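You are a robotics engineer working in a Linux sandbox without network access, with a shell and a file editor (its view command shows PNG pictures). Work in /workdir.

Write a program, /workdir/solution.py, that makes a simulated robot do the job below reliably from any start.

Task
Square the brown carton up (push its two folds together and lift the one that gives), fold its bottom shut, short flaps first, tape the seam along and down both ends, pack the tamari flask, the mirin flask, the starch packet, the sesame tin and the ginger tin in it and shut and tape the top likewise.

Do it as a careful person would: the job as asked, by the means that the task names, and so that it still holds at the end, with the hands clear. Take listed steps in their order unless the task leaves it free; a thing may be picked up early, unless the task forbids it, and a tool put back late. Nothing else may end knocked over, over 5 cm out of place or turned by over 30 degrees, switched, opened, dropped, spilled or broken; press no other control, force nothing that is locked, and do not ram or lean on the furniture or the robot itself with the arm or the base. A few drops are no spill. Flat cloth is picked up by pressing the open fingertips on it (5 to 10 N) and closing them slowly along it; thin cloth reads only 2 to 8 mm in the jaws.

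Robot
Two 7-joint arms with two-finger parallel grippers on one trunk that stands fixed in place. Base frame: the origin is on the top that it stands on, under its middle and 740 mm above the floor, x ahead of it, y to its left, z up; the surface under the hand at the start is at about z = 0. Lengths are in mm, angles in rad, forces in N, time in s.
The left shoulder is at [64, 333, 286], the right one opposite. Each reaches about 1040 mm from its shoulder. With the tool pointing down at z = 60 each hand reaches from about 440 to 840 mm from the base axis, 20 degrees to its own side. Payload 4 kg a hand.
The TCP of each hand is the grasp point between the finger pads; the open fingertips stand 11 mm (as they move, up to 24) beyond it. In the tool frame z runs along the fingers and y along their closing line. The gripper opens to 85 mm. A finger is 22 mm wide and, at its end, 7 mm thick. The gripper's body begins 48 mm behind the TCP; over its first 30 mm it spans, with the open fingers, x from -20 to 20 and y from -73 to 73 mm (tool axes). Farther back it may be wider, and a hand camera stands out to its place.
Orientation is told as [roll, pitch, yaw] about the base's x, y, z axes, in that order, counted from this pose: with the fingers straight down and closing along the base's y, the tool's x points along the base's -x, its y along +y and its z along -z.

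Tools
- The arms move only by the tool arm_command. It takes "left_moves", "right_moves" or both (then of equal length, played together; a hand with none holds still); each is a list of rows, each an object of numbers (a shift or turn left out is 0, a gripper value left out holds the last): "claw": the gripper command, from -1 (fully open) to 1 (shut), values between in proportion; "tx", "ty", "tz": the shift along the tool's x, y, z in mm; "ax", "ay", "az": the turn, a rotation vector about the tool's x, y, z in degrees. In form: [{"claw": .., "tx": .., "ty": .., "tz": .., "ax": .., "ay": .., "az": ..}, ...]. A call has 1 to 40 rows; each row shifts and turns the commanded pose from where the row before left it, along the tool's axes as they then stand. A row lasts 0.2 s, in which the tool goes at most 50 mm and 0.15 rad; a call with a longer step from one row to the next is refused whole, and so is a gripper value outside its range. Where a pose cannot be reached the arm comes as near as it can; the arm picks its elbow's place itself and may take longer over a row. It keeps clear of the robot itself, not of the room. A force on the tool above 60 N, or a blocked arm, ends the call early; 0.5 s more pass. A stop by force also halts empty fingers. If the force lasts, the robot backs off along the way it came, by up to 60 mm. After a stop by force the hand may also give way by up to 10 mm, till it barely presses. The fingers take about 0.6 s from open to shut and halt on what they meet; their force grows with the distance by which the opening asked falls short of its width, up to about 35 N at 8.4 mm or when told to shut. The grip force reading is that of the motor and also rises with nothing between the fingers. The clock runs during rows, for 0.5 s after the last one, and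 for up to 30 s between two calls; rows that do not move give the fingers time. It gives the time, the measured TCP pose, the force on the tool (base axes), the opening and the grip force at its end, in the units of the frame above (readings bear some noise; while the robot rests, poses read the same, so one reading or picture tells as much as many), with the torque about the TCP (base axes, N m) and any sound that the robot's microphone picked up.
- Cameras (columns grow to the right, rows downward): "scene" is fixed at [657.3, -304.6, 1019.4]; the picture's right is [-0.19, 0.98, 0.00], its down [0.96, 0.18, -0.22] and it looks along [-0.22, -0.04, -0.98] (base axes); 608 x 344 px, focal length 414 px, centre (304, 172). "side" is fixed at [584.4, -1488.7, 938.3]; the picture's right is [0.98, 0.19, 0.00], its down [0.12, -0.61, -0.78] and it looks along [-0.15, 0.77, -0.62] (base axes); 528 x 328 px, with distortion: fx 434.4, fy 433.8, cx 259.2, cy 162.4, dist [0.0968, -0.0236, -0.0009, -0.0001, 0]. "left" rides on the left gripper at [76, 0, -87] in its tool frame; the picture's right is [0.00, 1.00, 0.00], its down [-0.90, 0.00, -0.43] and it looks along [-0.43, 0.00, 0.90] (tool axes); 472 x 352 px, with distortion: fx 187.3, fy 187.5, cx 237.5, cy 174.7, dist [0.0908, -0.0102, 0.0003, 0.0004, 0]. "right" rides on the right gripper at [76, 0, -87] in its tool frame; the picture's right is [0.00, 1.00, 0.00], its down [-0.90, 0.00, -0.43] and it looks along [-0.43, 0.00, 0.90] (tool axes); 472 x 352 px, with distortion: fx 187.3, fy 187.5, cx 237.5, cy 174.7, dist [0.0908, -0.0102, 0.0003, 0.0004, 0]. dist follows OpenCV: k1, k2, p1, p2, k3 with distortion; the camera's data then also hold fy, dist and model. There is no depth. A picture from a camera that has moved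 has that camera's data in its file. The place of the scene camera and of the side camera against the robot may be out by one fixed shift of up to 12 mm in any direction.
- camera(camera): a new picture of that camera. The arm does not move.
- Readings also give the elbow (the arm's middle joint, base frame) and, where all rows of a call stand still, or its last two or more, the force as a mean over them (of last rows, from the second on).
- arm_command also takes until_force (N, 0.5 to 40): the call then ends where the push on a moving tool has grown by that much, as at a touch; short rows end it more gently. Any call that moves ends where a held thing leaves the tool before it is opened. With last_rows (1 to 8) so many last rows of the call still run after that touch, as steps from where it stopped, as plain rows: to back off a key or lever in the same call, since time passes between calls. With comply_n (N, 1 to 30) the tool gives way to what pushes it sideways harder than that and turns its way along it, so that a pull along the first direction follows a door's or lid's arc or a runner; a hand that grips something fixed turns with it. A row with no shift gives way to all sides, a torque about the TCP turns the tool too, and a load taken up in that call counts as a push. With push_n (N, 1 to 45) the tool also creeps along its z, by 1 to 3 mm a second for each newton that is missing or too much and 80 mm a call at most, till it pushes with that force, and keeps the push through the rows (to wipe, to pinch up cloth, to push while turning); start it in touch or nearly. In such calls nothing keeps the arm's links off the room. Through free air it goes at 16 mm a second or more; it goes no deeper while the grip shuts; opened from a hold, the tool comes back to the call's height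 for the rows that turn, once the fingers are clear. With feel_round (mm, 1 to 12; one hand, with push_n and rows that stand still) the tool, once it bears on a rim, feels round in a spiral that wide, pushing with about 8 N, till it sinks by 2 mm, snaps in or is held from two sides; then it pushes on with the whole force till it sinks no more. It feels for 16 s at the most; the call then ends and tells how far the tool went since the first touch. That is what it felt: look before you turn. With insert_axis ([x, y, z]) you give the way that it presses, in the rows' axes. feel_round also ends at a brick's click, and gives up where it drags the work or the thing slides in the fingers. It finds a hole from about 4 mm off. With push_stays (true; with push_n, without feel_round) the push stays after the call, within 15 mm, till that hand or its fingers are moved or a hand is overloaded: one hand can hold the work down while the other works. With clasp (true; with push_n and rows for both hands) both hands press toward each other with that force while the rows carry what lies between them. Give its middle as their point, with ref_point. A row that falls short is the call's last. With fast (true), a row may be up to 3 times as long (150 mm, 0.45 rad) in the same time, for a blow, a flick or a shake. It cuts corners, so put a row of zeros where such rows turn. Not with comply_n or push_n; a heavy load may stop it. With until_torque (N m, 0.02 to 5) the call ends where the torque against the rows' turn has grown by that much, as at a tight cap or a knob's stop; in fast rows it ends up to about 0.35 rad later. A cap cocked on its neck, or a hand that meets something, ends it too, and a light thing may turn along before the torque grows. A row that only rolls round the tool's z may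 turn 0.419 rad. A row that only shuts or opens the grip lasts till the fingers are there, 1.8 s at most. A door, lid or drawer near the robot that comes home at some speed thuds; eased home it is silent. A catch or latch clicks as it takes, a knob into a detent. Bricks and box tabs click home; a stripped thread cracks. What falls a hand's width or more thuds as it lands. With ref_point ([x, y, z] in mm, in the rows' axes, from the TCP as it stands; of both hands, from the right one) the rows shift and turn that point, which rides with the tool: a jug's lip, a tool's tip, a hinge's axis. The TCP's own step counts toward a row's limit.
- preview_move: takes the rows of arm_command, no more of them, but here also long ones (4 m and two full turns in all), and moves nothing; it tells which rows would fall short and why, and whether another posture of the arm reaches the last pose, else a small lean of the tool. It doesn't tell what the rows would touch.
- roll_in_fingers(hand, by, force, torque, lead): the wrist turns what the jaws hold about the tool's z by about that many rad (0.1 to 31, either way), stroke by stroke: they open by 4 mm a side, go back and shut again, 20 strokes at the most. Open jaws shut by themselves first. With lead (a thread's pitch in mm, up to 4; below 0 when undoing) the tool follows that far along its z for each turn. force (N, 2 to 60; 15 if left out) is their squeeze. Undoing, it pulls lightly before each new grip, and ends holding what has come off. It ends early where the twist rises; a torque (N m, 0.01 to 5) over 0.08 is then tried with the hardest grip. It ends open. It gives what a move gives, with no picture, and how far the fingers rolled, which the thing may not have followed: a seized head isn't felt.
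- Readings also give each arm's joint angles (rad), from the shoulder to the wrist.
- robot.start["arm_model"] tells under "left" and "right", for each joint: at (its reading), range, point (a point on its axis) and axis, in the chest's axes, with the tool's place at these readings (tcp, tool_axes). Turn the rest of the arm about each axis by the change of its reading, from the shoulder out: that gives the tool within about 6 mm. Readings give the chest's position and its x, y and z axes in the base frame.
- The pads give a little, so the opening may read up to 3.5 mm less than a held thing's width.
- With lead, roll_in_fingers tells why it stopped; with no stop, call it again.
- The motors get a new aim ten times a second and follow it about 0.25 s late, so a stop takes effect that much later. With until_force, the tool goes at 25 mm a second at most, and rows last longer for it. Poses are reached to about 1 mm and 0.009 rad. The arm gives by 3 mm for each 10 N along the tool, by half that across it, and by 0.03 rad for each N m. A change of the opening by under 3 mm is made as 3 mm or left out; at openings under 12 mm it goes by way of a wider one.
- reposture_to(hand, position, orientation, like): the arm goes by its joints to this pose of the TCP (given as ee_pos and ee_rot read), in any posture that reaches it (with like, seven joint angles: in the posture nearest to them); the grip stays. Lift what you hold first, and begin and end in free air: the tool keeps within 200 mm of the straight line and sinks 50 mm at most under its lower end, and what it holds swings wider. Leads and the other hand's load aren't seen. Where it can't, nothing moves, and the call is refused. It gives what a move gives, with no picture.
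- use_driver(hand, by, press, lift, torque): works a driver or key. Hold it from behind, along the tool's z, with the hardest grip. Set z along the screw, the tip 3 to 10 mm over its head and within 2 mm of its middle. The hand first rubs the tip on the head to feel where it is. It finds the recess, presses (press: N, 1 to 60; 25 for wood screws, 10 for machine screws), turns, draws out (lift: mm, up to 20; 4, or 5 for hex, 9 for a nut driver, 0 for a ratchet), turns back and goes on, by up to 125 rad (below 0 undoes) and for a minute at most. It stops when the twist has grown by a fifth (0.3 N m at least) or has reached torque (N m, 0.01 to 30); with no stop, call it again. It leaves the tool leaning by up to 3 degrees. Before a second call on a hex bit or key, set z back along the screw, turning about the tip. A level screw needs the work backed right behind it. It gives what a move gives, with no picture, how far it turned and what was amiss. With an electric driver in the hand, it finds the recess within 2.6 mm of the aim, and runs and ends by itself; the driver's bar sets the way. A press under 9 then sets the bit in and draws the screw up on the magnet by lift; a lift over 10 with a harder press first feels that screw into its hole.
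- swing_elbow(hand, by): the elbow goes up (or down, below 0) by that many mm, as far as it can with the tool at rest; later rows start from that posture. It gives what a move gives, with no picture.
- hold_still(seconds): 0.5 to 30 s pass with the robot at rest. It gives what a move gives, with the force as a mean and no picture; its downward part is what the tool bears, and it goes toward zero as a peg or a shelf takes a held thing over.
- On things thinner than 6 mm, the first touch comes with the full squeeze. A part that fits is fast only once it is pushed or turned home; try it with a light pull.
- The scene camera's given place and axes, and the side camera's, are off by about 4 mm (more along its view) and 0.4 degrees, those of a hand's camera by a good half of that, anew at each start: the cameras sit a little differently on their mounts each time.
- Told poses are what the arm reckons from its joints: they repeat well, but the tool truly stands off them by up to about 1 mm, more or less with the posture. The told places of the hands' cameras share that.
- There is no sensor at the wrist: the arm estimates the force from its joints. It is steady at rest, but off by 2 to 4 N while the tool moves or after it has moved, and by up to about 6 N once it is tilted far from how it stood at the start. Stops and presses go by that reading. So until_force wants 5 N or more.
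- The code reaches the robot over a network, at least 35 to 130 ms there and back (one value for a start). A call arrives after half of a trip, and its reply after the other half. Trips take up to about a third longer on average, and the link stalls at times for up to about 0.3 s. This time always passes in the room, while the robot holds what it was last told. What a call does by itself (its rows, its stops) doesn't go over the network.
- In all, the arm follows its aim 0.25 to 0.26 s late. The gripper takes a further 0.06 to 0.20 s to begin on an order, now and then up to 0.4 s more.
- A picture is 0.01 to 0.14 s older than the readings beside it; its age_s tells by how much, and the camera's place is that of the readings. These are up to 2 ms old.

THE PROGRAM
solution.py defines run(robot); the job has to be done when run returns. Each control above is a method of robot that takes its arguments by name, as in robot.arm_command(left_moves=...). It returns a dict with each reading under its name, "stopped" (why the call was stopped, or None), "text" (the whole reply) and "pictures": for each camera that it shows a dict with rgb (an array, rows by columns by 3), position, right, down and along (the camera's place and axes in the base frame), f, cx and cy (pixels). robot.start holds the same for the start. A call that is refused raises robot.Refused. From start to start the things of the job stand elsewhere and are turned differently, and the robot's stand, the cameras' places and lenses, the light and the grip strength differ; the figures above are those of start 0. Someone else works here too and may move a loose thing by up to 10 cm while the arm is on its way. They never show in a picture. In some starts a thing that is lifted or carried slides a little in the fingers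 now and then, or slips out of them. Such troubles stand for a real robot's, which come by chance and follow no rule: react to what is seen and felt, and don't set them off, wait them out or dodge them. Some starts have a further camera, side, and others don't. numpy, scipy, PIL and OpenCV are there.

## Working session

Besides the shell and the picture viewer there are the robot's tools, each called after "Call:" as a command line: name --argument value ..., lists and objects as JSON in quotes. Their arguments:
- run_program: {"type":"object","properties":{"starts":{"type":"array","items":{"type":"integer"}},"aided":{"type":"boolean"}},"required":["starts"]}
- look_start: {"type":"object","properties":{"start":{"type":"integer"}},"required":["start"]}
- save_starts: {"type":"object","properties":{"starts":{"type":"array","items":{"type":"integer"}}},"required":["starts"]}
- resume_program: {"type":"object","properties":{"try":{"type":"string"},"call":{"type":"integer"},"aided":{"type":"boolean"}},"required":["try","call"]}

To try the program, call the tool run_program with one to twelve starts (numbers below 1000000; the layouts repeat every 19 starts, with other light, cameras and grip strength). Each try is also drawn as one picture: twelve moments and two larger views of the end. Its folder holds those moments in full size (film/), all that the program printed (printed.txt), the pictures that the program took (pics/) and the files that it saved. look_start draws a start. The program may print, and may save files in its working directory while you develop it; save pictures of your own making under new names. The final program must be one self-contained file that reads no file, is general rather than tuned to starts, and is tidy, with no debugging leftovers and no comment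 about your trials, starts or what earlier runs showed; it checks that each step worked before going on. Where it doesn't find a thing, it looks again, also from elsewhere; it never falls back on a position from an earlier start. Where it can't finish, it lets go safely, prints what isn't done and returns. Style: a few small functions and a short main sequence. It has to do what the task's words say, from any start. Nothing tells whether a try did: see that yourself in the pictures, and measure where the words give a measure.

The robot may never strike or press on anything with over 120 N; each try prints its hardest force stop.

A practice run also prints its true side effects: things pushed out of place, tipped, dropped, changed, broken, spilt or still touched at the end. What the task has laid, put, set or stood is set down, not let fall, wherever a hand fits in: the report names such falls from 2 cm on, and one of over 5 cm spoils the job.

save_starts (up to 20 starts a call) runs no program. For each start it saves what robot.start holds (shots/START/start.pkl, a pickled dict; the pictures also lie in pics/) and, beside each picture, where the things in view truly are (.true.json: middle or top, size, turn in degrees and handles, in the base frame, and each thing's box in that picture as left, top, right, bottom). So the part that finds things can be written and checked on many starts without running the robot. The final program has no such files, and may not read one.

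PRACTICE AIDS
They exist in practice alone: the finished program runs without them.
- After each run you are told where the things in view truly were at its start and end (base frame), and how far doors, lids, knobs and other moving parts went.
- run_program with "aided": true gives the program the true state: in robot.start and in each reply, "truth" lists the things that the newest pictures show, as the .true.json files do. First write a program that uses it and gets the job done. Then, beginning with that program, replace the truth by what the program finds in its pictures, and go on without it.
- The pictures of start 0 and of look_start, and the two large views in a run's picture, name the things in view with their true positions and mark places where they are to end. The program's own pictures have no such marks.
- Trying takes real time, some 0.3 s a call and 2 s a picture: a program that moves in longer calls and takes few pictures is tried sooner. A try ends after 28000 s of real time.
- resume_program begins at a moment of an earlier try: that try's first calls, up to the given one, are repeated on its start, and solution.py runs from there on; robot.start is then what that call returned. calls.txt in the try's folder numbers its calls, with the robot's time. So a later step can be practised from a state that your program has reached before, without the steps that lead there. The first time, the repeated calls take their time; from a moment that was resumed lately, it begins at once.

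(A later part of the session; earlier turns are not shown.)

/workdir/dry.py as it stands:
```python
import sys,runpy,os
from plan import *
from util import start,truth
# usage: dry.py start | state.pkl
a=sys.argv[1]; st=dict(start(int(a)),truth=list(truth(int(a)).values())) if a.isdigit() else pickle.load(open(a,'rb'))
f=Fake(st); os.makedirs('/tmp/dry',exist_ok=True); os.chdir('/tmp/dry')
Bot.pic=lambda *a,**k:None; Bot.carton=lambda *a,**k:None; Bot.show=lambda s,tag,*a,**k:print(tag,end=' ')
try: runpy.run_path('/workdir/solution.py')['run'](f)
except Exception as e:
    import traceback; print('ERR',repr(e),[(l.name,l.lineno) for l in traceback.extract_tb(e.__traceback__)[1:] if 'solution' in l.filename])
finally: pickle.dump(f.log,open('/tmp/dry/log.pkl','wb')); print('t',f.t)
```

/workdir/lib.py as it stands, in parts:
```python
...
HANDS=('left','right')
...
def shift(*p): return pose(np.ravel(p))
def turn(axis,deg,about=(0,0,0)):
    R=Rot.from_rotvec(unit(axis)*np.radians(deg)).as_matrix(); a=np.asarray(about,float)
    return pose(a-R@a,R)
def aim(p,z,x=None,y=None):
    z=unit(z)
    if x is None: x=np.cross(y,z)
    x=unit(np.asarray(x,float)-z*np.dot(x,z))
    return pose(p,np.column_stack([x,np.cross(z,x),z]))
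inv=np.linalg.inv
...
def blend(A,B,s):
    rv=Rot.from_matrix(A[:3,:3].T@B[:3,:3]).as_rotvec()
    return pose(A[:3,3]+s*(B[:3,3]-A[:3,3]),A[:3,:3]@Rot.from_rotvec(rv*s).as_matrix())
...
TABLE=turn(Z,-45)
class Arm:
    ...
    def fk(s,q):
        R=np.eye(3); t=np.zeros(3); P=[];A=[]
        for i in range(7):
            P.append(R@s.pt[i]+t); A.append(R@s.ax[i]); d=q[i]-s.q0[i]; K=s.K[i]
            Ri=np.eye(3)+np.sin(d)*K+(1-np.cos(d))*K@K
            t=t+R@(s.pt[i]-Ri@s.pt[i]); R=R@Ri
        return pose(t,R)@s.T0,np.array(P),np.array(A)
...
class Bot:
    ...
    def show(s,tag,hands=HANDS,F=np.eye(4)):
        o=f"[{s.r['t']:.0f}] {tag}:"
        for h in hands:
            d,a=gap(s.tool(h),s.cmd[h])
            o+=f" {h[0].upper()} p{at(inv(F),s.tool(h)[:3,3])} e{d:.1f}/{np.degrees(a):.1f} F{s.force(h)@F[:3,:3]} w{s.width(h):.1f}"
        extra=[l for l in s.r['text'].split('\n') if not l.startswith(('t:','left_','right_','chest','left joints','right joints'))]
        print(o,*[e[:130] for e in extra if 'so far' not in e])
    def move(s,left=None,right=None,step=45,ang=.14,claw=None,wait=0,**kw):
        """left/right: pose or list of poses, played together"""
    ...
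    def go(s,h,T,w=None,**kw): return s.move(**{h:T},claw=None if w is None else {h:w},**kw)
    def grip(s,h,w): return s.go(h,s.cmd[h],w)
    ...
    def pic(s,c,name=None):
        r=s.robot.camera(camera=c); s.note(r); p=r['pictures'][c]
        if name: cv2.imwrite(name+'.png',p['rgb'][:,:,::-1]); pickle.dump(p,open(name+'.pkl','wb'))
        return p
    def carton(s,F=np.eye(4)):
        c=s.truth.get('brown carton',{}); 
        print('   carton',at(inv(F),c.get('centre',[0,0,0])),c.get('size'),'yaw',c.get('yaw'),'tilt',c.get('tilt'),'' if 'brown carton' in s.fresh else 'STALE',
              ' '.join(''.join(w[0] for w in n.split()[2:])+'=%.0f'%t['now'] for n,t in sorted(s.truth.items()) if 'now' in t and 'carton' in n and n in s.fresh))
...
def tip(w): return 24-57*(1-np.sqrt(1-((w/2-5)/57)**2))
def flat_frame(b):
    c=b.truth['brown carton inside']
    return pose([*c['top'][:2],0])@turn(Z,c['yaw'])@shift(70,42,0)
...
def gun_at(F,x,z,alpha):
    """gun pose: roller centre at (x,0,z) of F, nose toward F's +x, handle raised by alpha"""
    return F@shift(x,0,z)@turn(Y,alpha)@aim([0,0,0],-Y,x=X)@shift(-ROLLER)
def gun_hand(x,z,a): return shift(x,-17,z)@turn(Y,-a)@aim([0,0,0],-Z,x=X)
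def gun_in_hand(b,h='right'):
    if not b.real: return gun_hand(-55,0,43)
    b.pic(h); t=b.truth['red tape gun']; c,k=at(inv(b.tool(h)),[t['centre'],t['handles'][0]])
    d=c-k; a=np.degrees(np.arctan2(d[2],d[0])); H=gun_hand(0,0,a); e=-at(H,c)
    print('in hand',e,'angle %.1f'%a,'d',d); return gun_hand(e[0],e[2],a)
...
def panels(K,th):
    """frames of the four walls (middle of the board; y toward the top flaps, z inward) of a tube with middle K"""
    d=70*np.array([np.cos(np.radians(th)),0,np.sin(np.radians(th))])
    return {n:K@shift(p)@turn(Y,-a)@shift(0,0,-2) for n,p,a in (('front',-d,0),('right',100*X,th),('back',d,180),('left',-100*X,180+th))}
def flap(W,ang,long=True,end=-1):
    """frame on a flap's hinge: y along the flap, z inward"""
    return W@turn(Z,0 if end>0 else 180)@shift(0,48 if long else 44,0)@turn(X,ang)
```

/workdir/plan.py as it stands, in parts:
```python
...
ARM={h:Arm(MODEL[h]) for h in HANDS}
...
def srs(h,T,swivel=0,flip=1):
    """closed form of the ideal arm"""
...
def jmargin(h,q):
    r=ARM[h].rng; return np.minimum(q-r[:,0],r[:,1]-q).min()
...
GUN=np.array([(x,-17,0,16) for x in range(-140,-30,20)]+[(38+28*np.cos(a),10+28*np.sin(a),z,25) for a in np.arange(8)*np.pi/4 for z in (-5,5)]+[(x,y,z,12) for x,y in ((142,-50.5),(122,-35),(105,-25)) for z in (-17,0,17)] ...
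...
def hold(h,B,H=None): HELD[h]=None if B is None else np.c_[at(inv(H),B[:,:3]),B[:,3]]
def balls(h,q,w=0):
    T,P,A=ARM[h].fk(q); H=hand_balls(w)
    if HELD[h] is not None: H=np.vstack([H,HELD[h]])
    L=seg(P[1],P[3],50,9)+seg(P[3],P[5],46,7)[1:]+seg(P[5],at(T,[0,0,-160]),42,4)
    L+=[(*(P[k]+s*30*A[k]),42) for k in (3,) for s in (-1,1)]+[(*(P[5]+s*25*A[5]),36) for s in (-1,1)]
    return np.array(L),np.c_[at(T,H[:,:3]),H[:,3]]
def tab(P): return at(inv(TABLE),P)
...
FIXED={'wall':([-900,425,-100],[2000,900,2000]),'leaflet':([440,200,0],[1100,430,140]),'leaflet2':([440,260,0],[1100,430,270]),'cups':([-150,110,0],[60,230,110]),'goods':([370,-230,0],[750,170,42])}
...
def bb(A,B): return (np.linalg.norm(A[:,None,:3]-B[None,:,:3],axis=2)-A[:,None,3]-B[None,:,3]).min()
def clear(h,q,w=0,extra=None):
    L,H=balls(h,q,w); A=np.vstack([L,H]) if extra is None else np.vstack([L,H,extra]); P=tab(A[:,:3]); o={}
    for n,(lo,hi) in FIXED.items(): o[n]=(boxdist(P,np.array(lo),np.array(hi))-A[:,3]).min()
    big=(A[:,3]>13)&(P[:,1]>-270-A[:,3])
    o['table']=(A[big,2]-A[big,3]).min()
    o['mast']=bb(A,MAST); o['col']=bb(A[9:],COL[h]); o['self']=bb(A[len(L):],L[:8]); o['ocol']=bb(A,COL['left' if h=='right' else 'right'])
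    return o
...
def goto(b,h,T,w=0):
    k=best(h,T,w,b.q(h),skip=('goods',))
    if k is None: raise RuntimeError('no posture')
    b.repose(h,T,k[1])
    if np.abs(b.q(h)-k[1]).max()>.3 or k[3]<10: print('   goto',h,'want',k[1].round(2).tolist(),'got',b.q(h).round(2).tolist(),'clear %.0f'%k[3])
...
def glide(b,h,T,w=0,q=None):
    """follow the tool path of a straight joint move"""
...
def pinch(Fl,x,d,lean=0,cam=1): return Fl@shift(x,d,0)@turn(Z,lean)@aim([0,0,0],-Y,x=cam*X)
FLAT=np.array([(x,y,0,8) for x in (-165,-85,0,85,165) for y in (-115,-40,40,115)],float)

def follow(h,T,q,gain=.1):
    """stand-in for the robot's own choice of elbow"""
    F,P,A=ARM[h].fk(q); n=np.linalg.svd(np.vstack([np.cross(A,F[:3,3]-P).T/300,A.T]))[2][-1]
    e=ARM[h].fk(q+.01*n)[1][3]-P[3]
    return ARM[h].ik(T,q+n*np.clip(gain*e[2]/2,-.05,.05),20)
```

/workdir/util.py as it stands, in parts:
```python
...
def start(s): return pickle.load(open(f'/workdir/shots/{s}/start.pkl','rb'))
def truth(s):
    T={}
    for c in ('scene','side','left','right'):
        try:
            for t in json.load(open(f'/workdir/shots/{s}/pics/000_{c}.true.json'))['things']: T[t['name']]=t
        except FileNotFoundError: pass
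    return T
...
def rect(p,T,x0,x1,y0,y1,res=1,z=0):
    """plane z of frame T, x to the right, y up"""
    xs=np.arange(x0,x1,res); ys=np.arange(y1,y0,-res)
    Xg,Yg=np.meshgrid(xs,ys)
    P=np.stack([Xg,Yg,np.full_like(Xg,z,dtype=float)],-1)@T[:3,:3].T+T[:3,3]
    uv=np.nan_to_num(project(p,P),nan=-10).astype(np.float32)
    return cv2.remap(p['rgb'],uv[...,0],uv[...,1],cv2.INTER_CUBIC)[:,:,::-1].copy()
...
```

View /workdir/v/a.png

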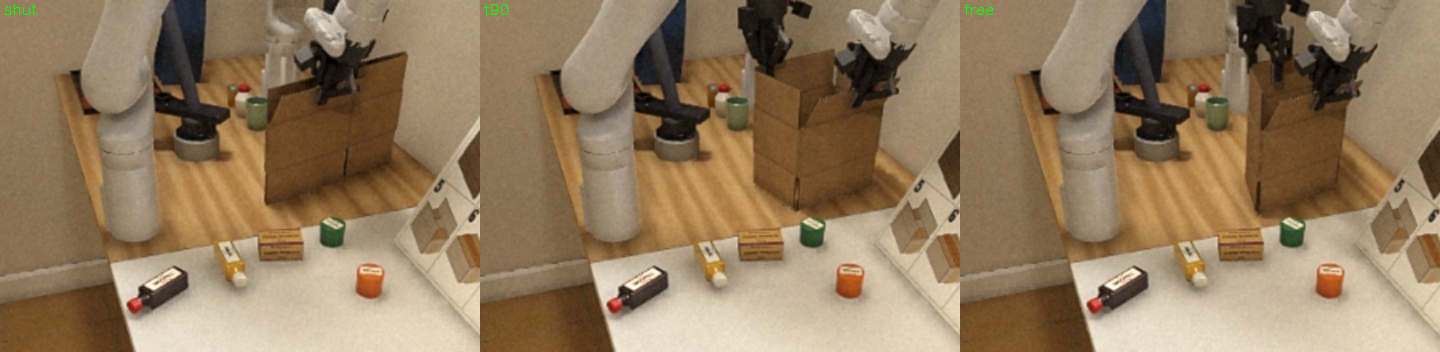

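```bash
cd /workdir; sed -n 36,44p runs/031_start3/calls.txt; cat > solution.py <<'E'
import sys; sys.path.insert(0,'/workdir')
from plan import *
def run(robot):
    b=Bot(robot); R='right'; L='left'
    def st(tag,cam='side'): b.show(tag,F=K); b.pic(cam,tag); b.carton(K)
    K=TABLE@shift(230,225,121)@turn(Z,-75)@turn(X,-90)
    G=lambda th: pinch(flap(panels(K,th)['back'],-28),0,55)
    H=lambda th,a=-3: pinch(flap(panels(K,th)['front'],a),-70,55)
    def to(t0,th,wait=2):
        ts=np.linspace(t0,th,5)[1:]; b.move([H(t) for t in ts],[G(t) for t in ts],step=8,wait=wait)
    to(130,135); st('135'); to(135,105); b.grip(L,50); b.go(L,b.cmd[L],wait=8); st('free105')
    b.go(L,b.cmd[L],wait=39); st('later')
    b.move(shift(0,0,20)@b.cmd[L],shift(0,0,20)@b.cmd[R],wait=10); st('lifted')
E
```

```text
36 69.5 s camera
37 71.7 s arm_command
38 71.7 s camera
39 74.0 s arm_command
40 74.0 s camera
41 76.2 s arm_command
42 76.3 s camera
43 79.3 s arm_command
44 79.4 s camera
```

Call:
resume_program --try "031_start3" --call 40 --aided true

```text
start 3: the program ran to its end; ended at 94 s after 10 calls; force stops 0; side effects: carton back bottom is still touched; carton right bottom is still touched; picture: runs/032_start3/film.png
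truly, at the start (base frame, mm): brown carton middle [422.0, -502.0, 2.0], turned -53.0 degrees; tamari flask middle [211.0, -491.0, 17.0], turned -105.0 degrees; brown carton inside top [389.0, -527.0, 74.0], turned -53.0 degrees; mirin flask middle [281.0, -375.0, 17.0], turned -45.0 degrees; starch packet middle [331.0, -287.0, 18.0], turned 30.0 degrees; sesame tin middle [398.0, -211.0, 19.0], turned -22.0 degrees; ginger tin middle [503.0, -323.0, 20.0], turned -163.0 degrees; brown carton left wall middle [404.0, -478.0, 8.0], turned to 2.0 degrees (shut 90.0, open 0.0); brown carton left bottom flap middle [340.0, -526.0, 8.0], turned to 0.0 degrees (shut 90.0, open 0.0); brown carton left top flap middle [468.0, -430.0, 8.0], turned to 0.0 degrees (shut 90.0, open 0.0); brown carton front bottom flap middle [355.0, -552.0, 2.0], turned to 0.0 degrees (shut 90.0, open 0.0); brown carton front top flap middle [490.0, -452.0, 2.0], turned to 0.0 degrees (shut 90.0, open 0.0); brown carton back wall middle [506.0, -614.0, 11.0], turned to 178.0 degrees (shut 90.0, open 0.0); brown carton back bottom flap middle [439.0, -664.0, 11.0], turned to 0.0 degrees (shut 90.0, open 0.0); brown carton back top flap middle [573.0, -564.0, 11.0], turned to 0.0 degrees (shut 90.0, open 0.0); brown carton right wall middle [524.0, -639.0, 4.0], turned to 2.0 degrees (shut 90.0, open 0.0)
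truly, at the end (base frame, mm): brown carton middle [259.0, 28.0, 138.0], turned -120.0 degrees; tamari flask middle [211.0, -491.0, 17.0], turned -105.0 degrees; brown carton inside top [320.0, -7.0, 182.0], turned -120.0 degrees; mirin flask middle [281.0, -375.0, 17.0], turned -45.0 degrees; starch packet middle [331.0, -287.0, 18.0], turned 30.0 degrees; sesame tin middle [398.0, -211.0, 19.0], turned -22.0 degrees; ginger tin middle [503.0, -323.0, 20.0], turned -163.0 degrees; brown carton back bottom flap middle [406.0, -31.0, 221.0], turned to -29.2 degrees (shut 90.0, open 0.0); brown carton right bottom flap middle [274.0, -86.0, 220.0], turned to -1.1 degrees (shut 90.0, open 0.0); brown carton front bottom flap middle [257.0, 30.0, 222.0], turned to -1.4 degrees (shut 90.0, open 0.0); brown carton back wall middle [393.0, -24.0, 142.0], turned to 81.3 degrees (shut 90.0, open 0.0); brown carton right wall middle [276.0, -86.0, 140.0], turned to 98.7 degrees (shut 90.0, open 0.0); brown carton left bottom flap middle [375.0, 92.0, 219.0], turned to 0.0 degrees (shut 90.0, open 0.0); brown carton left wall middle [376.0, 91.0, 140.0], turned to 98.7 degrees (shut 90.0, open 0.0); brown carton back top flap middle [394.0, -25.0, 58.0], turned to 0.0 degrees (shut 90.0, open 0.0); brown carton right top flap middle [277.0, -87.0, 60.0], turned to 0.2 degrees (shut 90.0, open 0.0)
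truly, parts that move: brown carton left wall turns from 90 (shut) to 0 (open) degrees: 2 at the start, 2 to 134.1 on the way, 98.7 at the end; brown carton left bottom flap turns from 90 (shut) to 0 (open) degrees: 0 at the start, 0 to 0 on the way, 0 at the end; brown carton left top flap turns from 90 (shut) to 0 (open) degrees: 0 at the start, 0 to 0 on the way, 0 at the end; brown carton front bottom flap turns from 90 (shut) to 0 (open) degrees: 0 at the start, -2.5 to 0 on the way, -1.4 at the end; brown carton front top flap turns from 90 (shut) to 0 (open) degrees: 0 at the start, 0 to 0.3 on the way, 0.3 at the end; brown carton back wall turns from 90 (shut) to 0 (open) degrees: 178 at the start, 45.9 to 178 on the way, 81.3 at the end; brown carton back bottom flap turns from 90 (shut) to 0 (open) degrees: 0 at the start, -29.7 to 0 on the way, -29.2 at the end; brown carton back top flap turns from 90 (shut) to 0 (open) degrees: 0 at the start, 0 to 0 on the way, 0 at the end
[76] 135: L p[ 119.2 -102.6  -54.2] e0.5/0.1 F[-3.4 -0.5  0.9] w3.6 R p[-49.7 -96.8  77.5] e0.4/0.2 F[ 3.5 -0.8  0.6] w3.6
   carton [ 49.    1.  -49.9] [200.0, 96.0, 4.0] yaw -120.0 tilt 89  bbf=-29 btf=0 bw=46 fbf=-2 lbf=0 lw=134 rbf=0 rtf=0 rw=134
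[82] free105: L p[  88.8 -102.8  -72. ] e0.8/0.1 F[-0.2 -0.8  0.3] w50.0 R p[-18.6 -97.   95.9] e0.8/0.2 F[ 0.1 -0.3  1.1] w3.6
   carton [  4.1   2.  -70.1] [200.0, 96.0, 4.0] yaw -119.0 tilt 89  bbf=-29 btf=0 bw=81 fbf=-1 lbf=0 lw=99 rbf=-1 rtf=0 rw=99
[91] later: L p[  88.8 -102.8  -72. ] e0.8/0.1 F[-0.2 -0.8  0.5] w50.0 R p[-18.6 -97.   95.9] e0.8/0.2 F[ 0.1 -0.3  1. ] w3.6
   carton [  4.1   2.  -70.1] [200.0, 96.0, 4.0] yaw -119.0 tilt 89  bbf=-29 btf=0 bw=81 fbf=-1 lbf=0 lw=99 rbf=-1 rtf=0 rw=99
[94] lifted: L p[  88.3 -123.3  -72.7] e0.5/0.1 F[-0.2 -0.1  1.6] w50.0 R p[ -18.7 -116.8   95.6] e0.7/0.2 F[1.3 0.5 0. ] w3.6
   carton [  4.1 -17.  -70.1] [200.0, 96.0, 4.0] yaw -120.0 tilt 89  bbf=-29 btf=0 bw=81 fbf=-1 lbf=0 lw=99 rbf=-1 rtf=0 rw=99
```

```bash
cd /workdir; python - <<'E'
s=open('solution.py').read()
a=s.index("    to(130,135)")
s=s[:a]+"""    to(130,135,10); to(135,90); b.grip(L,20); b.go(L,shift(0,0,70)@b.cmd[L],wait=8); st('free')
    b.go(R,shift(0,0,10)@b.cmd[R],wait=10); st('lifted')
    b.go(R,b.cmd[R],wait=39); st('later')
    b.go(R,shift(0,0,-10)@b.cmd[R]); b.grip(R,20); b.go(R,b.cmd[R]@shift(0,0,-70)); st('alone')
"""
open('solution.py','w').write(s)
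E
```

```text
(no output)
```

Call:
resume_program --try "031_start3" --call 40 --aided true

```text
start 3: the program ran to its end; ended at 98 s after 13 calls; force stops 0; side effects: none; picture: runs/033_start3/film.png
truly, at the start (base frame, mm): brown carton middle [422.0, -502.0, 2.0], turned -53.0 degrees; tamari flask middle [211.0, -491.0, 17.0], turned -105.0 degrees; brown carton inside top [389.0, -527.0, 74.0], turned -53.0 degrees; mirin flask middle [281.0, -375.0, 17.0], turned -45.0 degrees; starch packet middle [331.0, -287.0, 18.0], turned 30.0 degrees; sesame tin middle [398.0, -211.0, 19.0], turned -22.0 degrees; ginger tin middle [503.0, -323.0, 20.0], turned -163.0 degrees; brown carton left wall middle [404.0, -478.0, 8.0], turned to 2.0 degrees (shut 90.0, open 0.0); brown carton left bottom flap middle [340.0, -526.0, 8.0], turned to 0.0 degrees (shut 90.0, open 0.0); brown carton left top flap middle [468.0, -430.0, 8.0], turned to 0.0 degrees (shut 90.0, open 0.0); brown carton front bottom flap middle [355.0, -552.0, 2.0], turned to 0.0 degrees (shut 90.0, open 0.0); brown carton front top flap middle [490.0, -452.0, 2.0], turned to 0.0 degrees (shut 90.0, open 0.0); brown carton back wall middle [506.0, -614.0, 11.0], turned to 178.0 degrees (shut 90.0, open 0.0); brown carton back bottom flap middle [439.0, -664.0, 11.0], turned to 0.0 degrees (shut 90.0, open 0.0); brown carton back top flap middle [573.0, -564.0, 11.0], turned to 0.0 degrees (shut 90.0, open 0.0); brown carton right wall middle [524.0, -639.0, 4.0], turned to 2.0 degrees (shut 90.0, open 0.0)
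truly, at the end (base frame, mm): brown carton middle [267.0, 38.0, 119.0], turned -120.0 degrees; tamari flask middle [211.0, -491.0, 17.0], turned -105.0 degrees; brown carton inside top [329.0, 2.0, 161.0], turned -120.0 degrees; mirin flask middle [281.0, -375.0, 17.0], turned -45.0 degrees; starch packet middle [331.0, -287.0, 18.0], turned 30.0 degrees; sesame tin middle [398.0, -211.0, 19.0], turned -22.0 degrees; ginger tin middle [503.0, -323.0, 20.0], turned -163.0 degrees; brown carton back bottom flap middle [402.0, -49.0, 199.0], turned to -28.2 degrees (shut 90.0, open 0.0); brown carton front bottom flap middle [266.0, 39.0, 203.0], turned to -1.4 degrees (shut 90.0, open 0.0); brown carton right bottom flap middle [276.0, -90.0, 199.0], turned to 0.1 degrees (shut 90.0, open 0.0); brown carton back wall middle [387.0, -41.0, 119.0], turned to 93.7 degrees (shut 90.0, open 0.0); brown carton left bottom flap middle [378.0, 87.0, 199.0], turned to 0.0 degrees (shut 90.0, open 0.0); brown carton right wall middle [276.0, -90.0, 119.0], turned to 86.3 degrees (shut 90.0, open 0.0); brown carton left wall middle [378.0, 87.0, 119.0], turned to 86.3 degrees (shut 90.0, open 0.0); brown carton back top flap middle [387.0, -41.0, 35.0], turned to 0.0 degrees (shut 90.0, open 0.0); brown carton right top flap middle [276.0, -90.0, 39.0], turned to 0.2 degrees (shut 90.0, open 0.0)
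truly, parts that move: brown carton left wall turns from 90 (shut) to 0 (open) degrees: 2 at the start, 2 to 134.2 on the way, 86.3 at the end; brown carton left bottom flap turns from 90 (shut) to 0 (open) degrees: 0 at the start, 0 to 0 on the way, 0 at the end; brown carton left top flap turns from 90 (shut) to 0 (open) degrees: 0 at the start, 0 to 0 on the way, 0 at the end; brown carton front bottom flap turns from 90 (shut) to 0 (open) degrees: 0 at the start, -2.1 to 0 on the way, -1.4 at the end; brown carton front top flap turns from 90 (shut) to 0 (open) degrees: 0 at the start, 0 to 0 on the way, 0 at the end; brown carton back wall turns from 90 (shut) to 0 (open) degrees: 178 at the start, 45.8 to 178 on the way, 93.7 at the end; brown carton back bottom flap turns from 90 (shut) to 0 (open) degrees: 0 at the start, -30.4 to 0 on the way, -28.2 at the end; brown carton back top flap turns from 90 (shut) to 0 (open) degrees: 0 at the start, 0 to 0 on the way, 0 at the end
[84] free: L p[  70.2 -173.1  -74.8] e0.3/0.1 F[0.3 0.3 0.9] w20.0 R p[ -0.7 -96.9  98. ] e0.8/0.0 F[0.8 0.5 0.6] w3.6
   carton [ -0.4   2.  -70.4] [200.0, 96.0, 4.0] yaw -120.0 tilt 89  bbf=-29 btf=0 bw=90 fbf=-1 lbf=0 lw=90 rbf=0 rtf=0 rw=90
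[86] lifted: L p[  70.2 -173.1  -74.8] e0.3/0.2 F[0.3 0.3 1. ] w20.0 R p[  -0.4 -106.7   98.1] e0.5/0.2 F[0.1 1.1 1.4] w3.6
   carton [ -7.2  -4.  -68.5] [200.0, 96.0, 4.0] yaw -120.0 tilt 87  bbf=-30 btf=0 bw=93 fbf=-1 lbf=0 lw=87 rbf=0 rtf=0 rw=87
[95] later: L p[  70.2 -173.1  -74.8] e0.3/0.2 F[0.3 0.2 0.9] w20.0 R p[  -0.4 -106.7   98.1] e0.5/0.2 F[0.2 1.1 1.3] w3.6
   carton [ -7.2  -4.  -68.5] [200.0, 96.0, 4.0] yaw -120.0 tilt 87  bbf=-30 btf=0 bw=93 fbf=-1 lbf=0 lw=87 rbf=0 rtf=0 rw=87
[98] alone: L p[  70.2 -173.1  -74.7] e0.3/0.1 F[0.4 0.3 0.9] w20.0 R p[   0.  -157.8  131.5] e1.0/0.1 F[1.  0.1 1.1] w20.0
   carton [ -8.6   2.  -68.2] [200.0, 96.0, 4.0] yaw -120.0 tilt 90  bbf=-28 btf=0 bw=94 fbf=-1 lbf=0 lw=86 rbf=0 rtf=0 rw=86
```

```bash
cd /workdir; cat > t2.py <<'E'
from plan import *
import glob
np.set_printoptions(precision=2)
D=[]
for f in glob.glob('runs/*/paths.log'):
    with open(f,'rb') as g:
        while True:
            try: D+=pickle.load(g)
            except EOFError: break
for h,q0,seq,q1 in D:
    if np.abs(q1-q0).max()<.35: continue
    o=[]
    for gain in (0,.1,.3):
        q=q0
        for T in seq[1:]: q,_=follow(h,T,q,gain)
        o.append(np.linalg.norm(ARM[h].fk(q)[1][3]-ARM[h].fk(q1)[1][3]))
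    print(h,len(seq),q1,np.array(o))
E
python t2.py
```

```text
right 9 [-0.26  0.92  0.36  1.5   0.12  0.94 -0.5 ] [6.4  2.23 8.72]
right 23 [-1.45  0.98 -0.21  1.5  -0.8   1.3   0.86] [ 0.79 13.69  0.58]
right 7 [-1.39  0.68 -0.25  1.48 -0.84  1.43  0.58] [ 3.77  7.69 21.59]
left 41 [ 1.24  0.07  0.38  1.59 -0.03  1.49 -0.43] [1.9  0.76 0.99]
left 19 [ 1.33 -0.12  0.36  1.67  0.04  1.59 -1.76] [3.77 3.88 4.08]
right 24 [ 0.27  0.34 -0.23  1.68 -0.34  1.4  -2.49] [43.82 38.75 30.62]
left 8 [ 1.24  0.21  0.37  1.69 -0.04  1.16 -1.92] [2.16 2.   1.68]
```

```bash
cd /workdir; sed -i 's/def follow(h,T,q,gain=.1)/def follow(h,T,q,gain=0)/' plan.py; sed -n 41,48p runs/033_start3/calls.txt; cat > solution.py <<'E'
import sys; sys.path.insert(0,'/workdir')
from plan import *
def run(robot):
    b=Bot(robot); R='right'; L='left'
    def st(tag,cam='side'): b.show(tag,F=K); b.pic(cam,tag); b.carton(K)
    K=TABLE@shift(230,225,121)@turn(Z,-75)@turn(X,-90)
    F=TABLE@shift(230,225,0)@turn(Z,105)
    down=lambda x,y,z,w=0: F@aim([x,y,z+tip(w)],-Z,x=X)
    b.grip(L,0)
    for s in (1,-1):
        P=[down(s*(102-i),0,165+z) for i,z in ((-28,90),(-28,50),(10,48),(35,30),(50,3))]
        b.go(L,P,step=15,wait=3); st(f'flat{s}')
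        b.go(L,down(s*52,0,165-38),step=10,wait=5); st(f'deep{s}')
        b.go(L,down(s*52,0,165+90),step=25); st(f'up{s}')
    side=lambda x,y,z,w=0: down(x,y,z,w)
    b.go(L,[down(-60,72-i,169+z) for i,z in ((-22,90),(-22,52),(10,50),(35,32),(54,2))],step=15,wait=3); st('front')
    b.go(L,down(-60,18,169-3),step=2,wait=3); st('front2')
    b.go(L,down(-60,18,169-7),step=2,wait=3); st('front3')
    b.go(L,down(-60,18,169+80),step=20,wait=3); st('frontup')
E
python - <<'E'
import pickle
s=pickle.load(open('/workdir/runs/032_start3/start.state','rb')); print(s['left_ee_pos'])
E
python dry.py runs/032_start3/start.state
```

```text
41 77.4 s arm_command
42 80.0 s arm_command
43 81.0 s arm_command
44 83.6 s arm_command
45 83.7 s camera
46 86.5 s arm_command
47 86.5 s camera
48 95.1 s arm_command
[214.0, -73.6, 224.1]
   ! 1 l.wall -23; l.arms 12
flat1    ! 2 l.arms 13
deep1    ! 3 l.arms 11
up1    ! 4 l.arms 22
flat-1 deep-1 up-1 front front2 front3 frontup t 32.49999999999993
```

```bash
cd /workdir; python - <<'E'
s=open('solution.py').read()
s=s.replace("shift(230,225,","shift(230,175,").replace("    b.grip(L,0)\n","    b.grip(L,0); D=TABLE@shift(0,-50,0)@inv(TABLE); b.move(D@b.cmd[L],D@b.cmd[R],step=10)\n")
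open('solution.py','w').write(s)
E
```

```text
(no output)
```

Call:
resume_program --try "033_start3" --call 45 --aided true

```text
start 3: the program ran to its end; ended at 118 s after 22 calls; force stops 1, the hardest at 72 N; side effects: carton back bottom is still touched; picture: runs/034_start3/film.png
truly, at the start (base frame, mm): brown carton middle [422.0, -502.0, 2.0], turned -53.0 degrees; tamari flask middle [211.0, -491.0, 17.0], turned -105.0 degrees; brown carton inside top [389.0, -527.0, 74.0], turned -53.0 degrees; mirin flask middle [281.0, -375.0, 17.0], turned -45.0 degrees; starch packet middle [331.0, -287.0, 18.0], turned 30.0 degrees; sesame tin middle [398.0, -211.0, 19.0], turned -22.0 degrees; ginger tin middle [503.0, -323.0, 20.0], turned -163.0 degrees; brown carton left wall middle [404.0, -478.0, 8.0], turned to 2.0 degrees (shut 90.0, open 0.0); brown carton left bottom flap middle [340.0, -526.0, 8.0], turned to 0.0 degrees (shut 90.0, open 0.0); brown carton left top flap middle [468.0, -430.0, 8.0], turned to 0.0 degrees (shut 90.0, open 0.0); brown carton front bottom flap middle [355.0, -552.0, 2.0], turned to 0.0 degrees (shut 90.0, open 0.0); brown carton front top flap middle [490.0, -452.0, 2.0], turned to 0.0 degrees (shut 90.0, open 0.0); brown carton back wall middle [506.0, -614.0, 11.0], turned to 178.0 degrees (shut 90.0, open 0.0); brown carton back bottom flap middle [439.0, -664.0, 11.0], turned to 0.0 degrees (shut 90.0, open 0.0); brown carton back top flap middle [573.0, -564.0, 11.0], turned to 0.0 degrees (shut 90.0, open 0.0); brown carton right wall middle [524.0, -639.0, 4.0], turned to 2.0 degrees (shut 90.0, open 0.0)
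truly, at the end (base frame, mm): brown carton middle [252.0, 29.0, 122.0], turned -119.0 degrees; tamari flask middle [211.0, -491.0, 17.0], turned -105.0 degrees; brown carton inside top [316.0, -7.0, 163.0], turned -119.0 degrees; mirin flask middle [281.0, -375.0, 17.0], turned -45.0 degrees; starch packet middle [331.0, -287.0, 18.0], turned 30.0 degrees; sesame tin middle [398.0, -211.0, 19.0], turned -22.0 degrees; ginger tin middle [503.0, -323.0, 20.0], turned -163.0 degrees; brown carton back bottom flap middle [367.0, -83.0, 199.0], turned to -26.4 degrees (shut 90.0, open 0.0); brown carton right bottom flap middle [254.0, -111.0, 201.0], turned to 1.4 degrees (shut 90.0, open 0.0); brown carton back wall middle [352.0, -75.0, 120.0], turned to 107.4 degrees (shut 90.0, open 0.0); brown carton front bottom flap middle [253.0, 29.0, 206.0], turned to -1.4 degrees (shut 90.0, open 0.0); brown carton left bottom flap middle [349.0, 61.0, 199.0], turned to 10.7 degrees (shut 90.0, open 0.0); brown carton right wall middle [252.0, -112.0, 122.0], turned to 72.6 degrees (shut 90.0, open 0.0); brown carton left wall middle [352.0, 65.0, 120.0], turned to 72.6 degrees (shut 90.0, open 0.0); brown carton back top flap middle [349.0, -74.0, 36.0], turned to 1.6 degrees (shut 90.0, open 0.0); brown carton right top flap middle [249.0, -112.0, 42.0], turned to -1.2 degrees (shut 90.0, open 0.0)
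truly, parts that move: brown carton left wall turns from 90 (shut) to 0 (open) degrees: 2 at the start, 2 to 135 on the way, 72.6 at the end; brown carton left bottom flap turns from 90 (shut) to 0 (open) degrees: 0 at the start, 0 to 34.5 on the way, 10.7 at the end; brown carton left top flap turns from 90 (shut) to 0 (open) degrees: 0 at the start, 0 to 0 on the way, 0 at the end; brown carton front bottom flap turns from 90 (shut) to 0 (open) degrees: 0 at the start, -5 to 0 on the way, -1.4 at the end; brown carton front top flap turns from 90 (shut) to 0 (open) degrees: 0 at the start, 0 to 0 on the way, 0 at the end; brown carton back wall turns from 90 (shut) to 0 (open) degrees: 178 at the start, 45 to 178 on the way, 107.4 at the end; brown carton back bottom flap turns from 90 (shut) to 0 (open) degrees: 0 at the start, -29.4 to 0 on the way, -26.4 at the end; brown carton back top flap turns from 90 (shut) to 0 (open) degrees: 0 at the start, -1 to 15 on the way, 1.6 at the end
aw -120.0 tilt 90  bbf=-28 btf=-1 bw=46 fbf=-1 lbf=23 ltf=0 lw=134 rbf=0 rw=134
[96] deep1: L p[-51.8 -38.7   1.7] e9.1/2.0 F[ -5.8 -18.5  -5.8] w0.0 R p[  1.  -95.2 101.2] e3.9/0.6 F[6.3 3.5 6.9] w3.6
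   carton [101.2   1.  -25.1] [200.0, 96.0, 4.0] yaw -120.0 tilt 90  bbf=-27 btf=0 bw=45 fbf=-1 lbf=34 ltf=0 lw=135 rbf=0 rw=135
[98] up1: L p[ -51.  -158.2    0.5] e1.2/0.3 F[-1.4  0.6  1.8] w0.0 R p[ -1.1 -96.7  98.1] e0.3/0.0 F[ 0.3 -0.3  1. ] w3.6
   carton [ 13.9   1.  -69.8] [200.0, 96.0, 4.0] yaw -120.0 tilt 89  bbf=-29 btf=0 bw=84 fbf=-1 lbf=15 ltf=0 lw=96 rbf=0 rw=96
[104] flat-1: L p[ 61.7 -90.    3.4] e21.8/1.9 F[ 12.2 -32.   -0.7] w0.0 R p[ -1.8 -94.6  98.7] e2.4/0.4 F[-3.9  5.2  2.1] w3.6
   carton [-80.3   2.  -46.8] [200.0, 96.0, 4.0] yaw -120.0 tilt 90  bbf=-27 btf=0 bw=124 fbf=-5 lbf=12 lw=56 rbf=13 rtf=0 rw=56
[105] deep-1: L p[ 62.2 -91.    6.9] e0.0/0.0 F[ 1.7 -1.7  1.4] w4.8 R p[ -1.7 -94.9 101.4] e3.9/1.0 F[-2.9  0.2 -0.5] w3.6 stopped in row 4 (left hand): the force on the tool passed its limit at 72 N (the readings are from after the stop); the commanded
   carton [-89.4   2.  -37. ] [200.0, 96.0, 4.0] yaw -120.0 tilt 90  bbf=-27 btf=1 bw=128 fbf=-5 lbf=11 lw=52 rbf=9 rtf=-0 rw=52
[107] up-1: L p[  51.2 -155.9    0.9] e2.2/0.7 F[0.8 1.2 1.3] w0.0 R p[ -1.  -94.8 100.9] e3.4/0.8 F[-0.3 -0.9  0.3] w3.6
   carton [-42.1  -1.  -62.9] [200.0, 96.0, 4.0] yaw -120.0 tilt 91  bbf=-26 btf=1 bw=107 fbf=-1 lbf=11 lw=73 rbf=1 rtf=-0 rw=73
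[112] front: L p[ 59.9 -90.  -16.1] e16.3/1.8 F[ -4.5 -33.7  -8.2] w0.0 R p[ -0.6 -95.2 104.6] e6.6/1.9 F[ 3.4 -0.5  8.2] w5.2
   carton [-63.6   1.  -47.6] [200.0, 96.0, 4.0] yaw -115.0 tilt 90  bbf=-26 btf=12 bw=122 fbf=-4 lbf=11 lw=58 rbf=9 rtf=-4 rw=58
[114] front2: L p[ 60.5 -89.3 -14.5] e20.8/2.3 F[ -5.3 -40.5  -7.6] w0.0 R p[ -0.4 -95.2 104.7] e6.8/1.9 F[ 3.7 -0.4  8.6] w5.2
   carton [-62.8   1.  -47.1] [200.0, 96.0, 4.0] yaw -114.0 tilt 90  bbf=-26 btf=14 bw=123 fbf=-4 lbf=11 lw=57 rbf=9 rtf=-5 rw=57
[115] front3: L p[ 60.9 -88.9 -13. ] e24.6/2.8 F[ -6.2 -47.5  -7.4] w0.0 R p[ -0.2 -95.2 104.8] e6.8/1.8 F[ 4.8 -0.1  9. ] w5.6
   carton [-62.8   1.  -47.1] [200.0, 96.0, 4.0] yaw -113.0 tilt 90  bbf=-26 btf=15 bw=124 fbf=-4 lbf=11 lw=56 rbf=9 rtf=-6 rw=56
[118] frontup: L p[  59.8 -150.3  -17.4] e1.6/0.6 F[0.3 0.3 2. ] w0.0 R p[ -2.  -95.3 100.8] e3.2/0.7 F[-0.  -1.5  0.7] w3.6
   carton [-41.6  -1.  -63.7] [200.0, 96.0, 4.0] yaw -119.0 tilt 91  bbf=-26 btf=2 bw=107 fbf=-1 lbf=11 lw=73 rbf=1 rtf=-1 rw=73
```

```bash
cd /workdir; python - <<'E'
from plan import *; from util import *
import json,glob
ims=[]
for s in range(19):
    t=truth(s); g=t.get('red tape gun')
    p=start(s)['pictures']['scene']
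    im=rect(p,TABLE,350,1350,-330,330,4,z=29); cv2.putText(im,str(s),(2,14),0,.5,(0,255,0),1)
    for u in range(400,1350,100): cv2.line(im,((u-350)//4,160),((u-350)//4,165),(0,255,0),1)
    cv2.circle(im,(int((276-350)/4),int((330+191)/4)),int(730/4),(255,255,0),1)
    ims.append(im)
    if g: print(s,tab(g['centre']),tab(g['handles'][0]),g['yaw']+45)
ims.append(ims[0]*0)
cv2.imwrite('v/a.png',np.vstack([np.hstack(ims[i:i+5]) for i in range(0,20,5)]))
E
```

```text
1 [1009.7  -18.4   29. ] [1026.7 -111.7   29. ] 90.0
14 [1049.3  -45.3   29. ] [1067.  -139.3   29. ] 90.0
```

View /workdir/v/a.png

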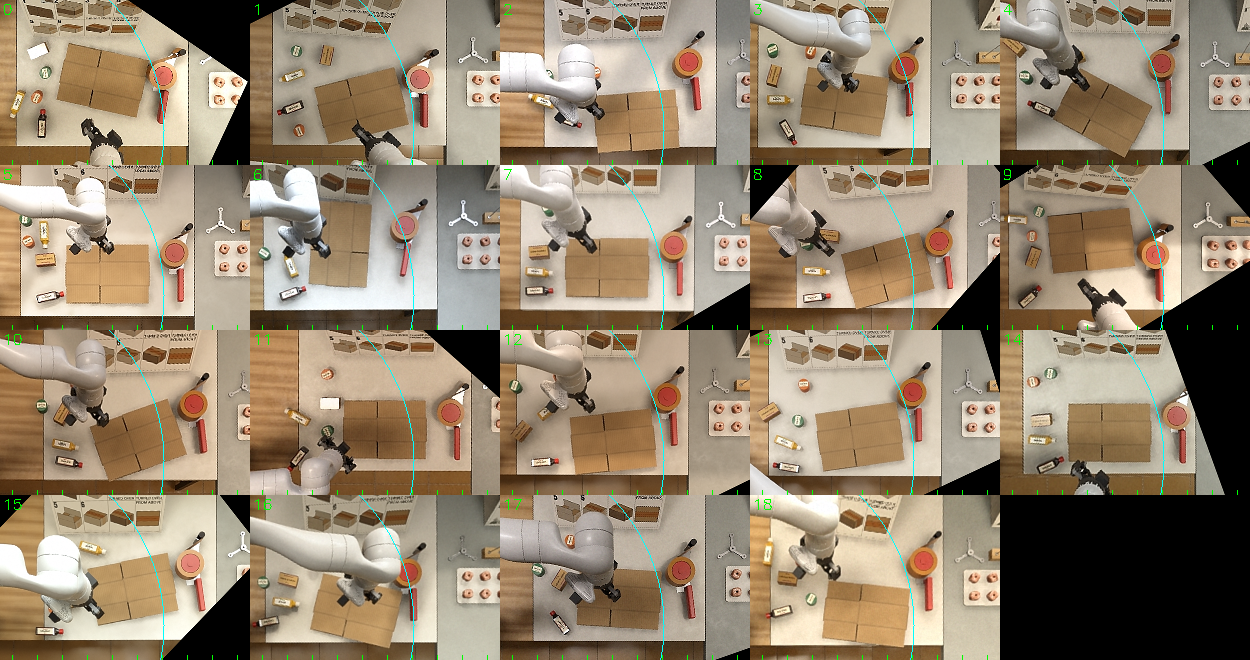

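```bash
cd /workdir; cat > t1.py <<'E'
from plan import *
import itertools
H=gun_hand(-55,-3.5,39); hold('right',GUN,H); FIXED.pop('goods')
def score(h,T,s,w):
    q=srs(h,T,s)
    if q is None: return -99,None,'reach'
    c=clear(h,q,w); c.pop('table'); c['joint']=jmargin(h,q)*200; k=min(c,key=c.get); return c[k],q,k
out=[]
for yaw,u,v in itertools.product((60,75,90,105,120,135),(200,250,300),(100,150,200,250,300)):
    F=TABLE@shift(u,v,0)@turn(Z,yaw); res=[]
    for sw in np.radians((-45,-25,0,25,45)):
        m=(999,''); A=[]
        for top in (172,104):
            for x,z,a in ((125,top-55,85),(116,top+12,85),(20,top+12,75),(-104,top+12,40),(-116,top-55,38),(-120,top-60,65)):
                c,q,k=score('right',gun_at(F,x,z,a)@H,sw,22); m=min(m,(c,k))
                if x>0 and q is not None: A.append((top,np.vstack(balls('right',q,22))))
        if m[0]<10: continue
        for lean,cam,sl in itertools.product((0,20,40),(-1,),np.radians((-30,0,30))):
            n=m
            for top in (172,104):
                T=F@shift(-65,0,top)@turn(Y,-lean)@aim([0,0,22],-Z,x=cam*X); c,q,k=score('left',T,sl,30); n=min(n,(c,'l'+k))
                if q is not None: Lb=np.vstack(balls('left',q,30)); n=min([n]+[(bb(Lb,a),'arms') for t,a in A if t==top])
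            res.append((round(n[0]),n[1],round(m[0]),m[1],round(np.degrees(sw)),lean,round(np.degrees(sl))))
    if res: out.append((max(res),yaw,u,v))
for o in sorted(out,reverse=True)[:22]: print(o)
E
time python t1.py
```

```text
((4, 'arms', 11, 'wall', 45, 20, -30), 120, 200, 150)
((-1, 'arms', 30, 'self', 45, 20, -30), 105, 300, 150)
((-16, 'arms', 17, 'self', 0, 0, 0), 120, 250, 100)
((-17, 'arms', 12, 'self', 45, 20, -30), 105, 300, 100)
((-21, 'arms', 12, 'joint', 25, 0, -30), 135, 250, 100)
((-21, 'arms', 11, 'wall', 45, 20, -30), 120, 250, 150)
((-24, 'arms', 22, 'joint', 25, 0, -30), 120, 300, 100)
((-27, 'arms', 10, 'wall', 45, 0, 30), 120, 300, 150)
real	0m3.354s
user	0m3.492s
sys	0m0.055s
```

```bash
cd /workdir; cat > t1.py <<'E'
from plan import *
import itertools,sys
H=gun_hand(-55,-3.5,39); FIXED.pop('goods')
def score(h,T,s,w):
    q=srs(h,T,s)
    if q is None: return -99,None,'reach'
    c=clear(h,q,w); c.pop('table'); c['joint']=jmargin(h,q)*200; k=min(c,key=c.get); return c[k],q,k
G,O=sys.argv[1:3]; hold(G,GUN,H); a0,a1,a2=map(float,sys.argv[3:6])
out=[]
for yaw,u,v in itertools.product(range(0,360,15),(180,230,280,320),(80,130,180,230,280)):
    F=TABLE@shift(u,v,0)@turn(Z,yaw); res=[]
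    for sw in np.radians((-45,-25,0,25,45)):
        m=(999,''); A=[]
        for top in (172,104):
            for x,z,a in ((125,top-55,a0),(116,top+12,a0),(20,top+12,a0-10),(-104,top+12,a1),(-116,top-55,a1),(-120,top-60,a2)):
                c,q,k=score(G,gun_at(F,x,z,a)@H,sw,22); m=min(m,(c,k))
                if m[0]<15: break
                if x>0: A.append((top,np.vstack(balls(G,q,22))))
        if m[0]<15: continue
        for psi,lean,cam,sl in itertools.product((-60,-30,0,30,60),(0,20,35,50),(-1,1),np.radians((-25,0,25))):
            n=m
            for top in (172,104):
                T=F@shift(-60,0,top)@turn(Z,psi)@turn(Y,-lean)@aim([0,0,20],-Z,x=cam*X); c,q,k=score(O,T,sl,50); n=min(n,(c,'o'+k))
                if n[0]<0: break
                Lb=np.vstack(balls(O,q,50)); n=min([n]+[(bb(Lb,a),'arms') for t,a in A if t==top])
            res.append((round(n[0]-abs(sw)*10-abs(sl)*10),n[1],round(m[0]),m[1],'sw',round(np.degrees(sw)),'psi',psi,'lean',lean,cam,round(np.degrees(sl))))
    if res: out.append((max(res),yaw,u,v))
for o in sorted(out,reverse=True)[:10]: print(o)
E
(python t1.py right left 85 38 65 > /tmp/a.txt &  python t1.py left right 85 38 65 > /tmp/b.txt; wait); cat /tmp/a.txt; echo; cat /tmp/b.txt
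```

```text
((24, 'wall', 28, 'wall', 'sw', 25, 'psi', -60, 'lean', 35, 1, 0), 120, 230, 130)
((23, 'wall', 31, 'wall', 'sw', 45, 'psi', -60, 'lean', 35, 1, 0), 120, 280, 130)
((18, 'wall', 22, 'wall', 'sw', 25, 'psi', -30, 'lean', 20, -1, 0), 105, 280, 180)
((18, 'leaflet2', 18, 'leaflet2', 'sw', 0, 'psi', -60, 'lean', 35, 1, 0), 105, 320, 130)
((15, 'leaflet2', 19, 'leaflet2', 'sw', 25, 'psi', -60, 'lean', 50, 1, 0), 105, 320, 180)
((15, 'arms', 30, 'joint', 'sw', 45, 'psi', -60, 'lean', 20, -1, 0), 120, 320, 130)
((13, 'arms', 33, 'joint', 'sw', 45, 'psi', -60, 'lean', 20, -1, 0), 120, 280, 80)
((11, 'self', 16, 'self', 'sw', 0, 'psi', -60, 'lean', 50, 1, -25), 105, 320, 80)
((2, 'arms', 22, 'cups', 'sw', 45, 'psi', -60, 'lean', 20, -1, 0), 135, 230, 80)
((-5, 'arms', 17, 'joint', 'sw', 45, 'psi', -60, 'lean', 20, 1, 0), 120, 320, 80)
```

```bash
cd /workdir; cat > steps.py <<'E'
from plan import *
L,R=HANDS
def upright(F): return F@shift(0,0,121)@turn(Z,180)@turn(X,-90)
OPEN=TABLE@shift(230,225,0)@turn(Z,105)
WORK=TABLE@shift(250,145,0)@turn(Z,120)
def st(b,tag,F=WORK,cam='side'): b.show(tag,F=F); b.pic(cam,tag); b.carton(F)
def raise_flap(b):
    C=flat_frame(b)
    def straddle(a,w,press): return C@shift(60,-40,13-press)@turn(X,-a)@aim([0,-w/2,tip(w)],-Z,x=X)
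    T=straddle(-5,85,0)
    goto(b,R,shift(0,0,100)@T); b.go(R,[shift(0,0,5)@T,straddle(-5,85,6)],step=20)
    b.go(R,straddle(-5,78,6),74,wait=2)
    for a,w in ((25,72),(45,70),(62,66)): b.go(R,[blend(b.cmd[R],straddle(a,w+4,6),.5),straddle(a,w+4,6)],w,ang=.07)
    b.go(R,straddle(62,85,0),85,wait=3)
    b.go(R,[b.cmd[R]@shift(0,0,-40),shift(0,0,100)@b.cmd[R]@shift(0,0,-40)]); b.pic('side')
back=lambda F,th: pinch(flap(panels(upright(F),th)['back'],-28),0,55)
front=lambda F,th,a=-3: pinch(flap(panels(upright(F),th)['front'],a),-70,55)
def carry(b):
    K=flat_frame(b)@shift(0,0,6.5)
    G=pinch(flap(panels(K,2)['back'],-30),0,55)
    glide(b,R,shift(0,0,60)@G@shift(0,0,-60)); b.go(R,G@shift(0,0,-60),24); b.go(R,G,step=15); b.grip(R,0)
    hold(R,FLAT,inv(K)@G); b.go(R,shift(0,0,250)@G)
    glide(b,L,TABLE@aim([80,240,400],-Z,x=Y))
    V=lambda u,v,y: TABLE@shift(u,v,310)@turn(Z,y)@aim([0,0,0],-Z,x=X)
    b.go(R,[V(680,-120,-10),V(490,20,-35),V(330,150,-65),shift(0,0,60)@back(OPEN,2)]); b.go(R,back(OPEN,2),step=20); hold(R,None)
def square(b):
    b.grip(L,20); glide(b,L,shift(0,0,60)@front(OPEN,2,0),20); b.go(L,front(OPEN,2,0),step=15); b.grip(L,0)
    ts=np.linspace(2,135,20); b.move([front(OPEN,t) for t in ts],[back(OPEN,t) for t in ts],step=10,wait=10)
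    overbent(b)
def overbent(b):
    ts=np.linspace(135,90,8); b.move([front(OPEN,t) for t in ts],[back(OPEN,t) for t in ts],step=10)
    Fs=[shift(0,0,4*np.sin(s*np.pi))@blend(OPEN,WORK,s) for s in np.linspace(0,1,6)]
    b.move([front(F,90) for F in Fs],[back(F,90) for F in Fs],step=10)
    b.move(b.cmd[L],b.cmd[R],claw={L:20,R:20},wait=2); b.move(b.cmd[L]@shift(0,0,-70),b.cmd[R]@shift(0,0,-70),step=20)
def poke(F,x,y,z,spin,lx=0,ly=0,w=0):
    """fingertips at x,y,z; wrist leaning toward +x and +y by lx, ly"""
    return F@aim([x,y,z],[-np.tan(np.radians(lx)),-np.tan(np.radians(ly)),-1],x=[np.cos(np.radians(spin)),np.sin(np.radians(spin)),0])@shift(0,0,-tip(w))
def short_flaps(b,F,z0):
    path=((-28,95,0),(-28,52,0),(10,50,.3),(35,32,.7),(50,5,1),(52,-36,1))
    Lp=[poke(F,102-i,0,z0+z,0,25*k) for i,z,k in path]; Rp=[poke(F,i-102,0,z0+z,180,-8*k,-20*k) for i,z,k in path]
    b.move(shift(0,0,10)@b.cmd[L],shift(0,0,10)@b.cmd[R],claw={L:0,R:0})
    b.move(Lp[0],Rp[0]); st(b,'ready')
    b.move(Lp[1:5],Rp[1:5],step=12,wait=2); st(b,'flat')
    b.move(Lp[5],Rp[5],step=8,wait=10); st(b,'deep')
    b.move([Lp[4],shift(0,0,100)@Lp[4]],[Rp[4],shift(0,0,100)@Rp[4]],step=20); st(b,'short')
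E
cat > solution.py <<'E'
import sys; sys.path.insert(0,'/workdir')
from steps import *
def run(robot):
    b=Bot(robot); b.cmd={L:front(OPEN,135),R:back(OPEN,135)} if b.real else b.cmd
    overbent(b); short_flaps(b,WORK,165)
E
python dry.py runs/032_start3/start.state
```

```text
ready flat deep short t 19.89999999999997
```

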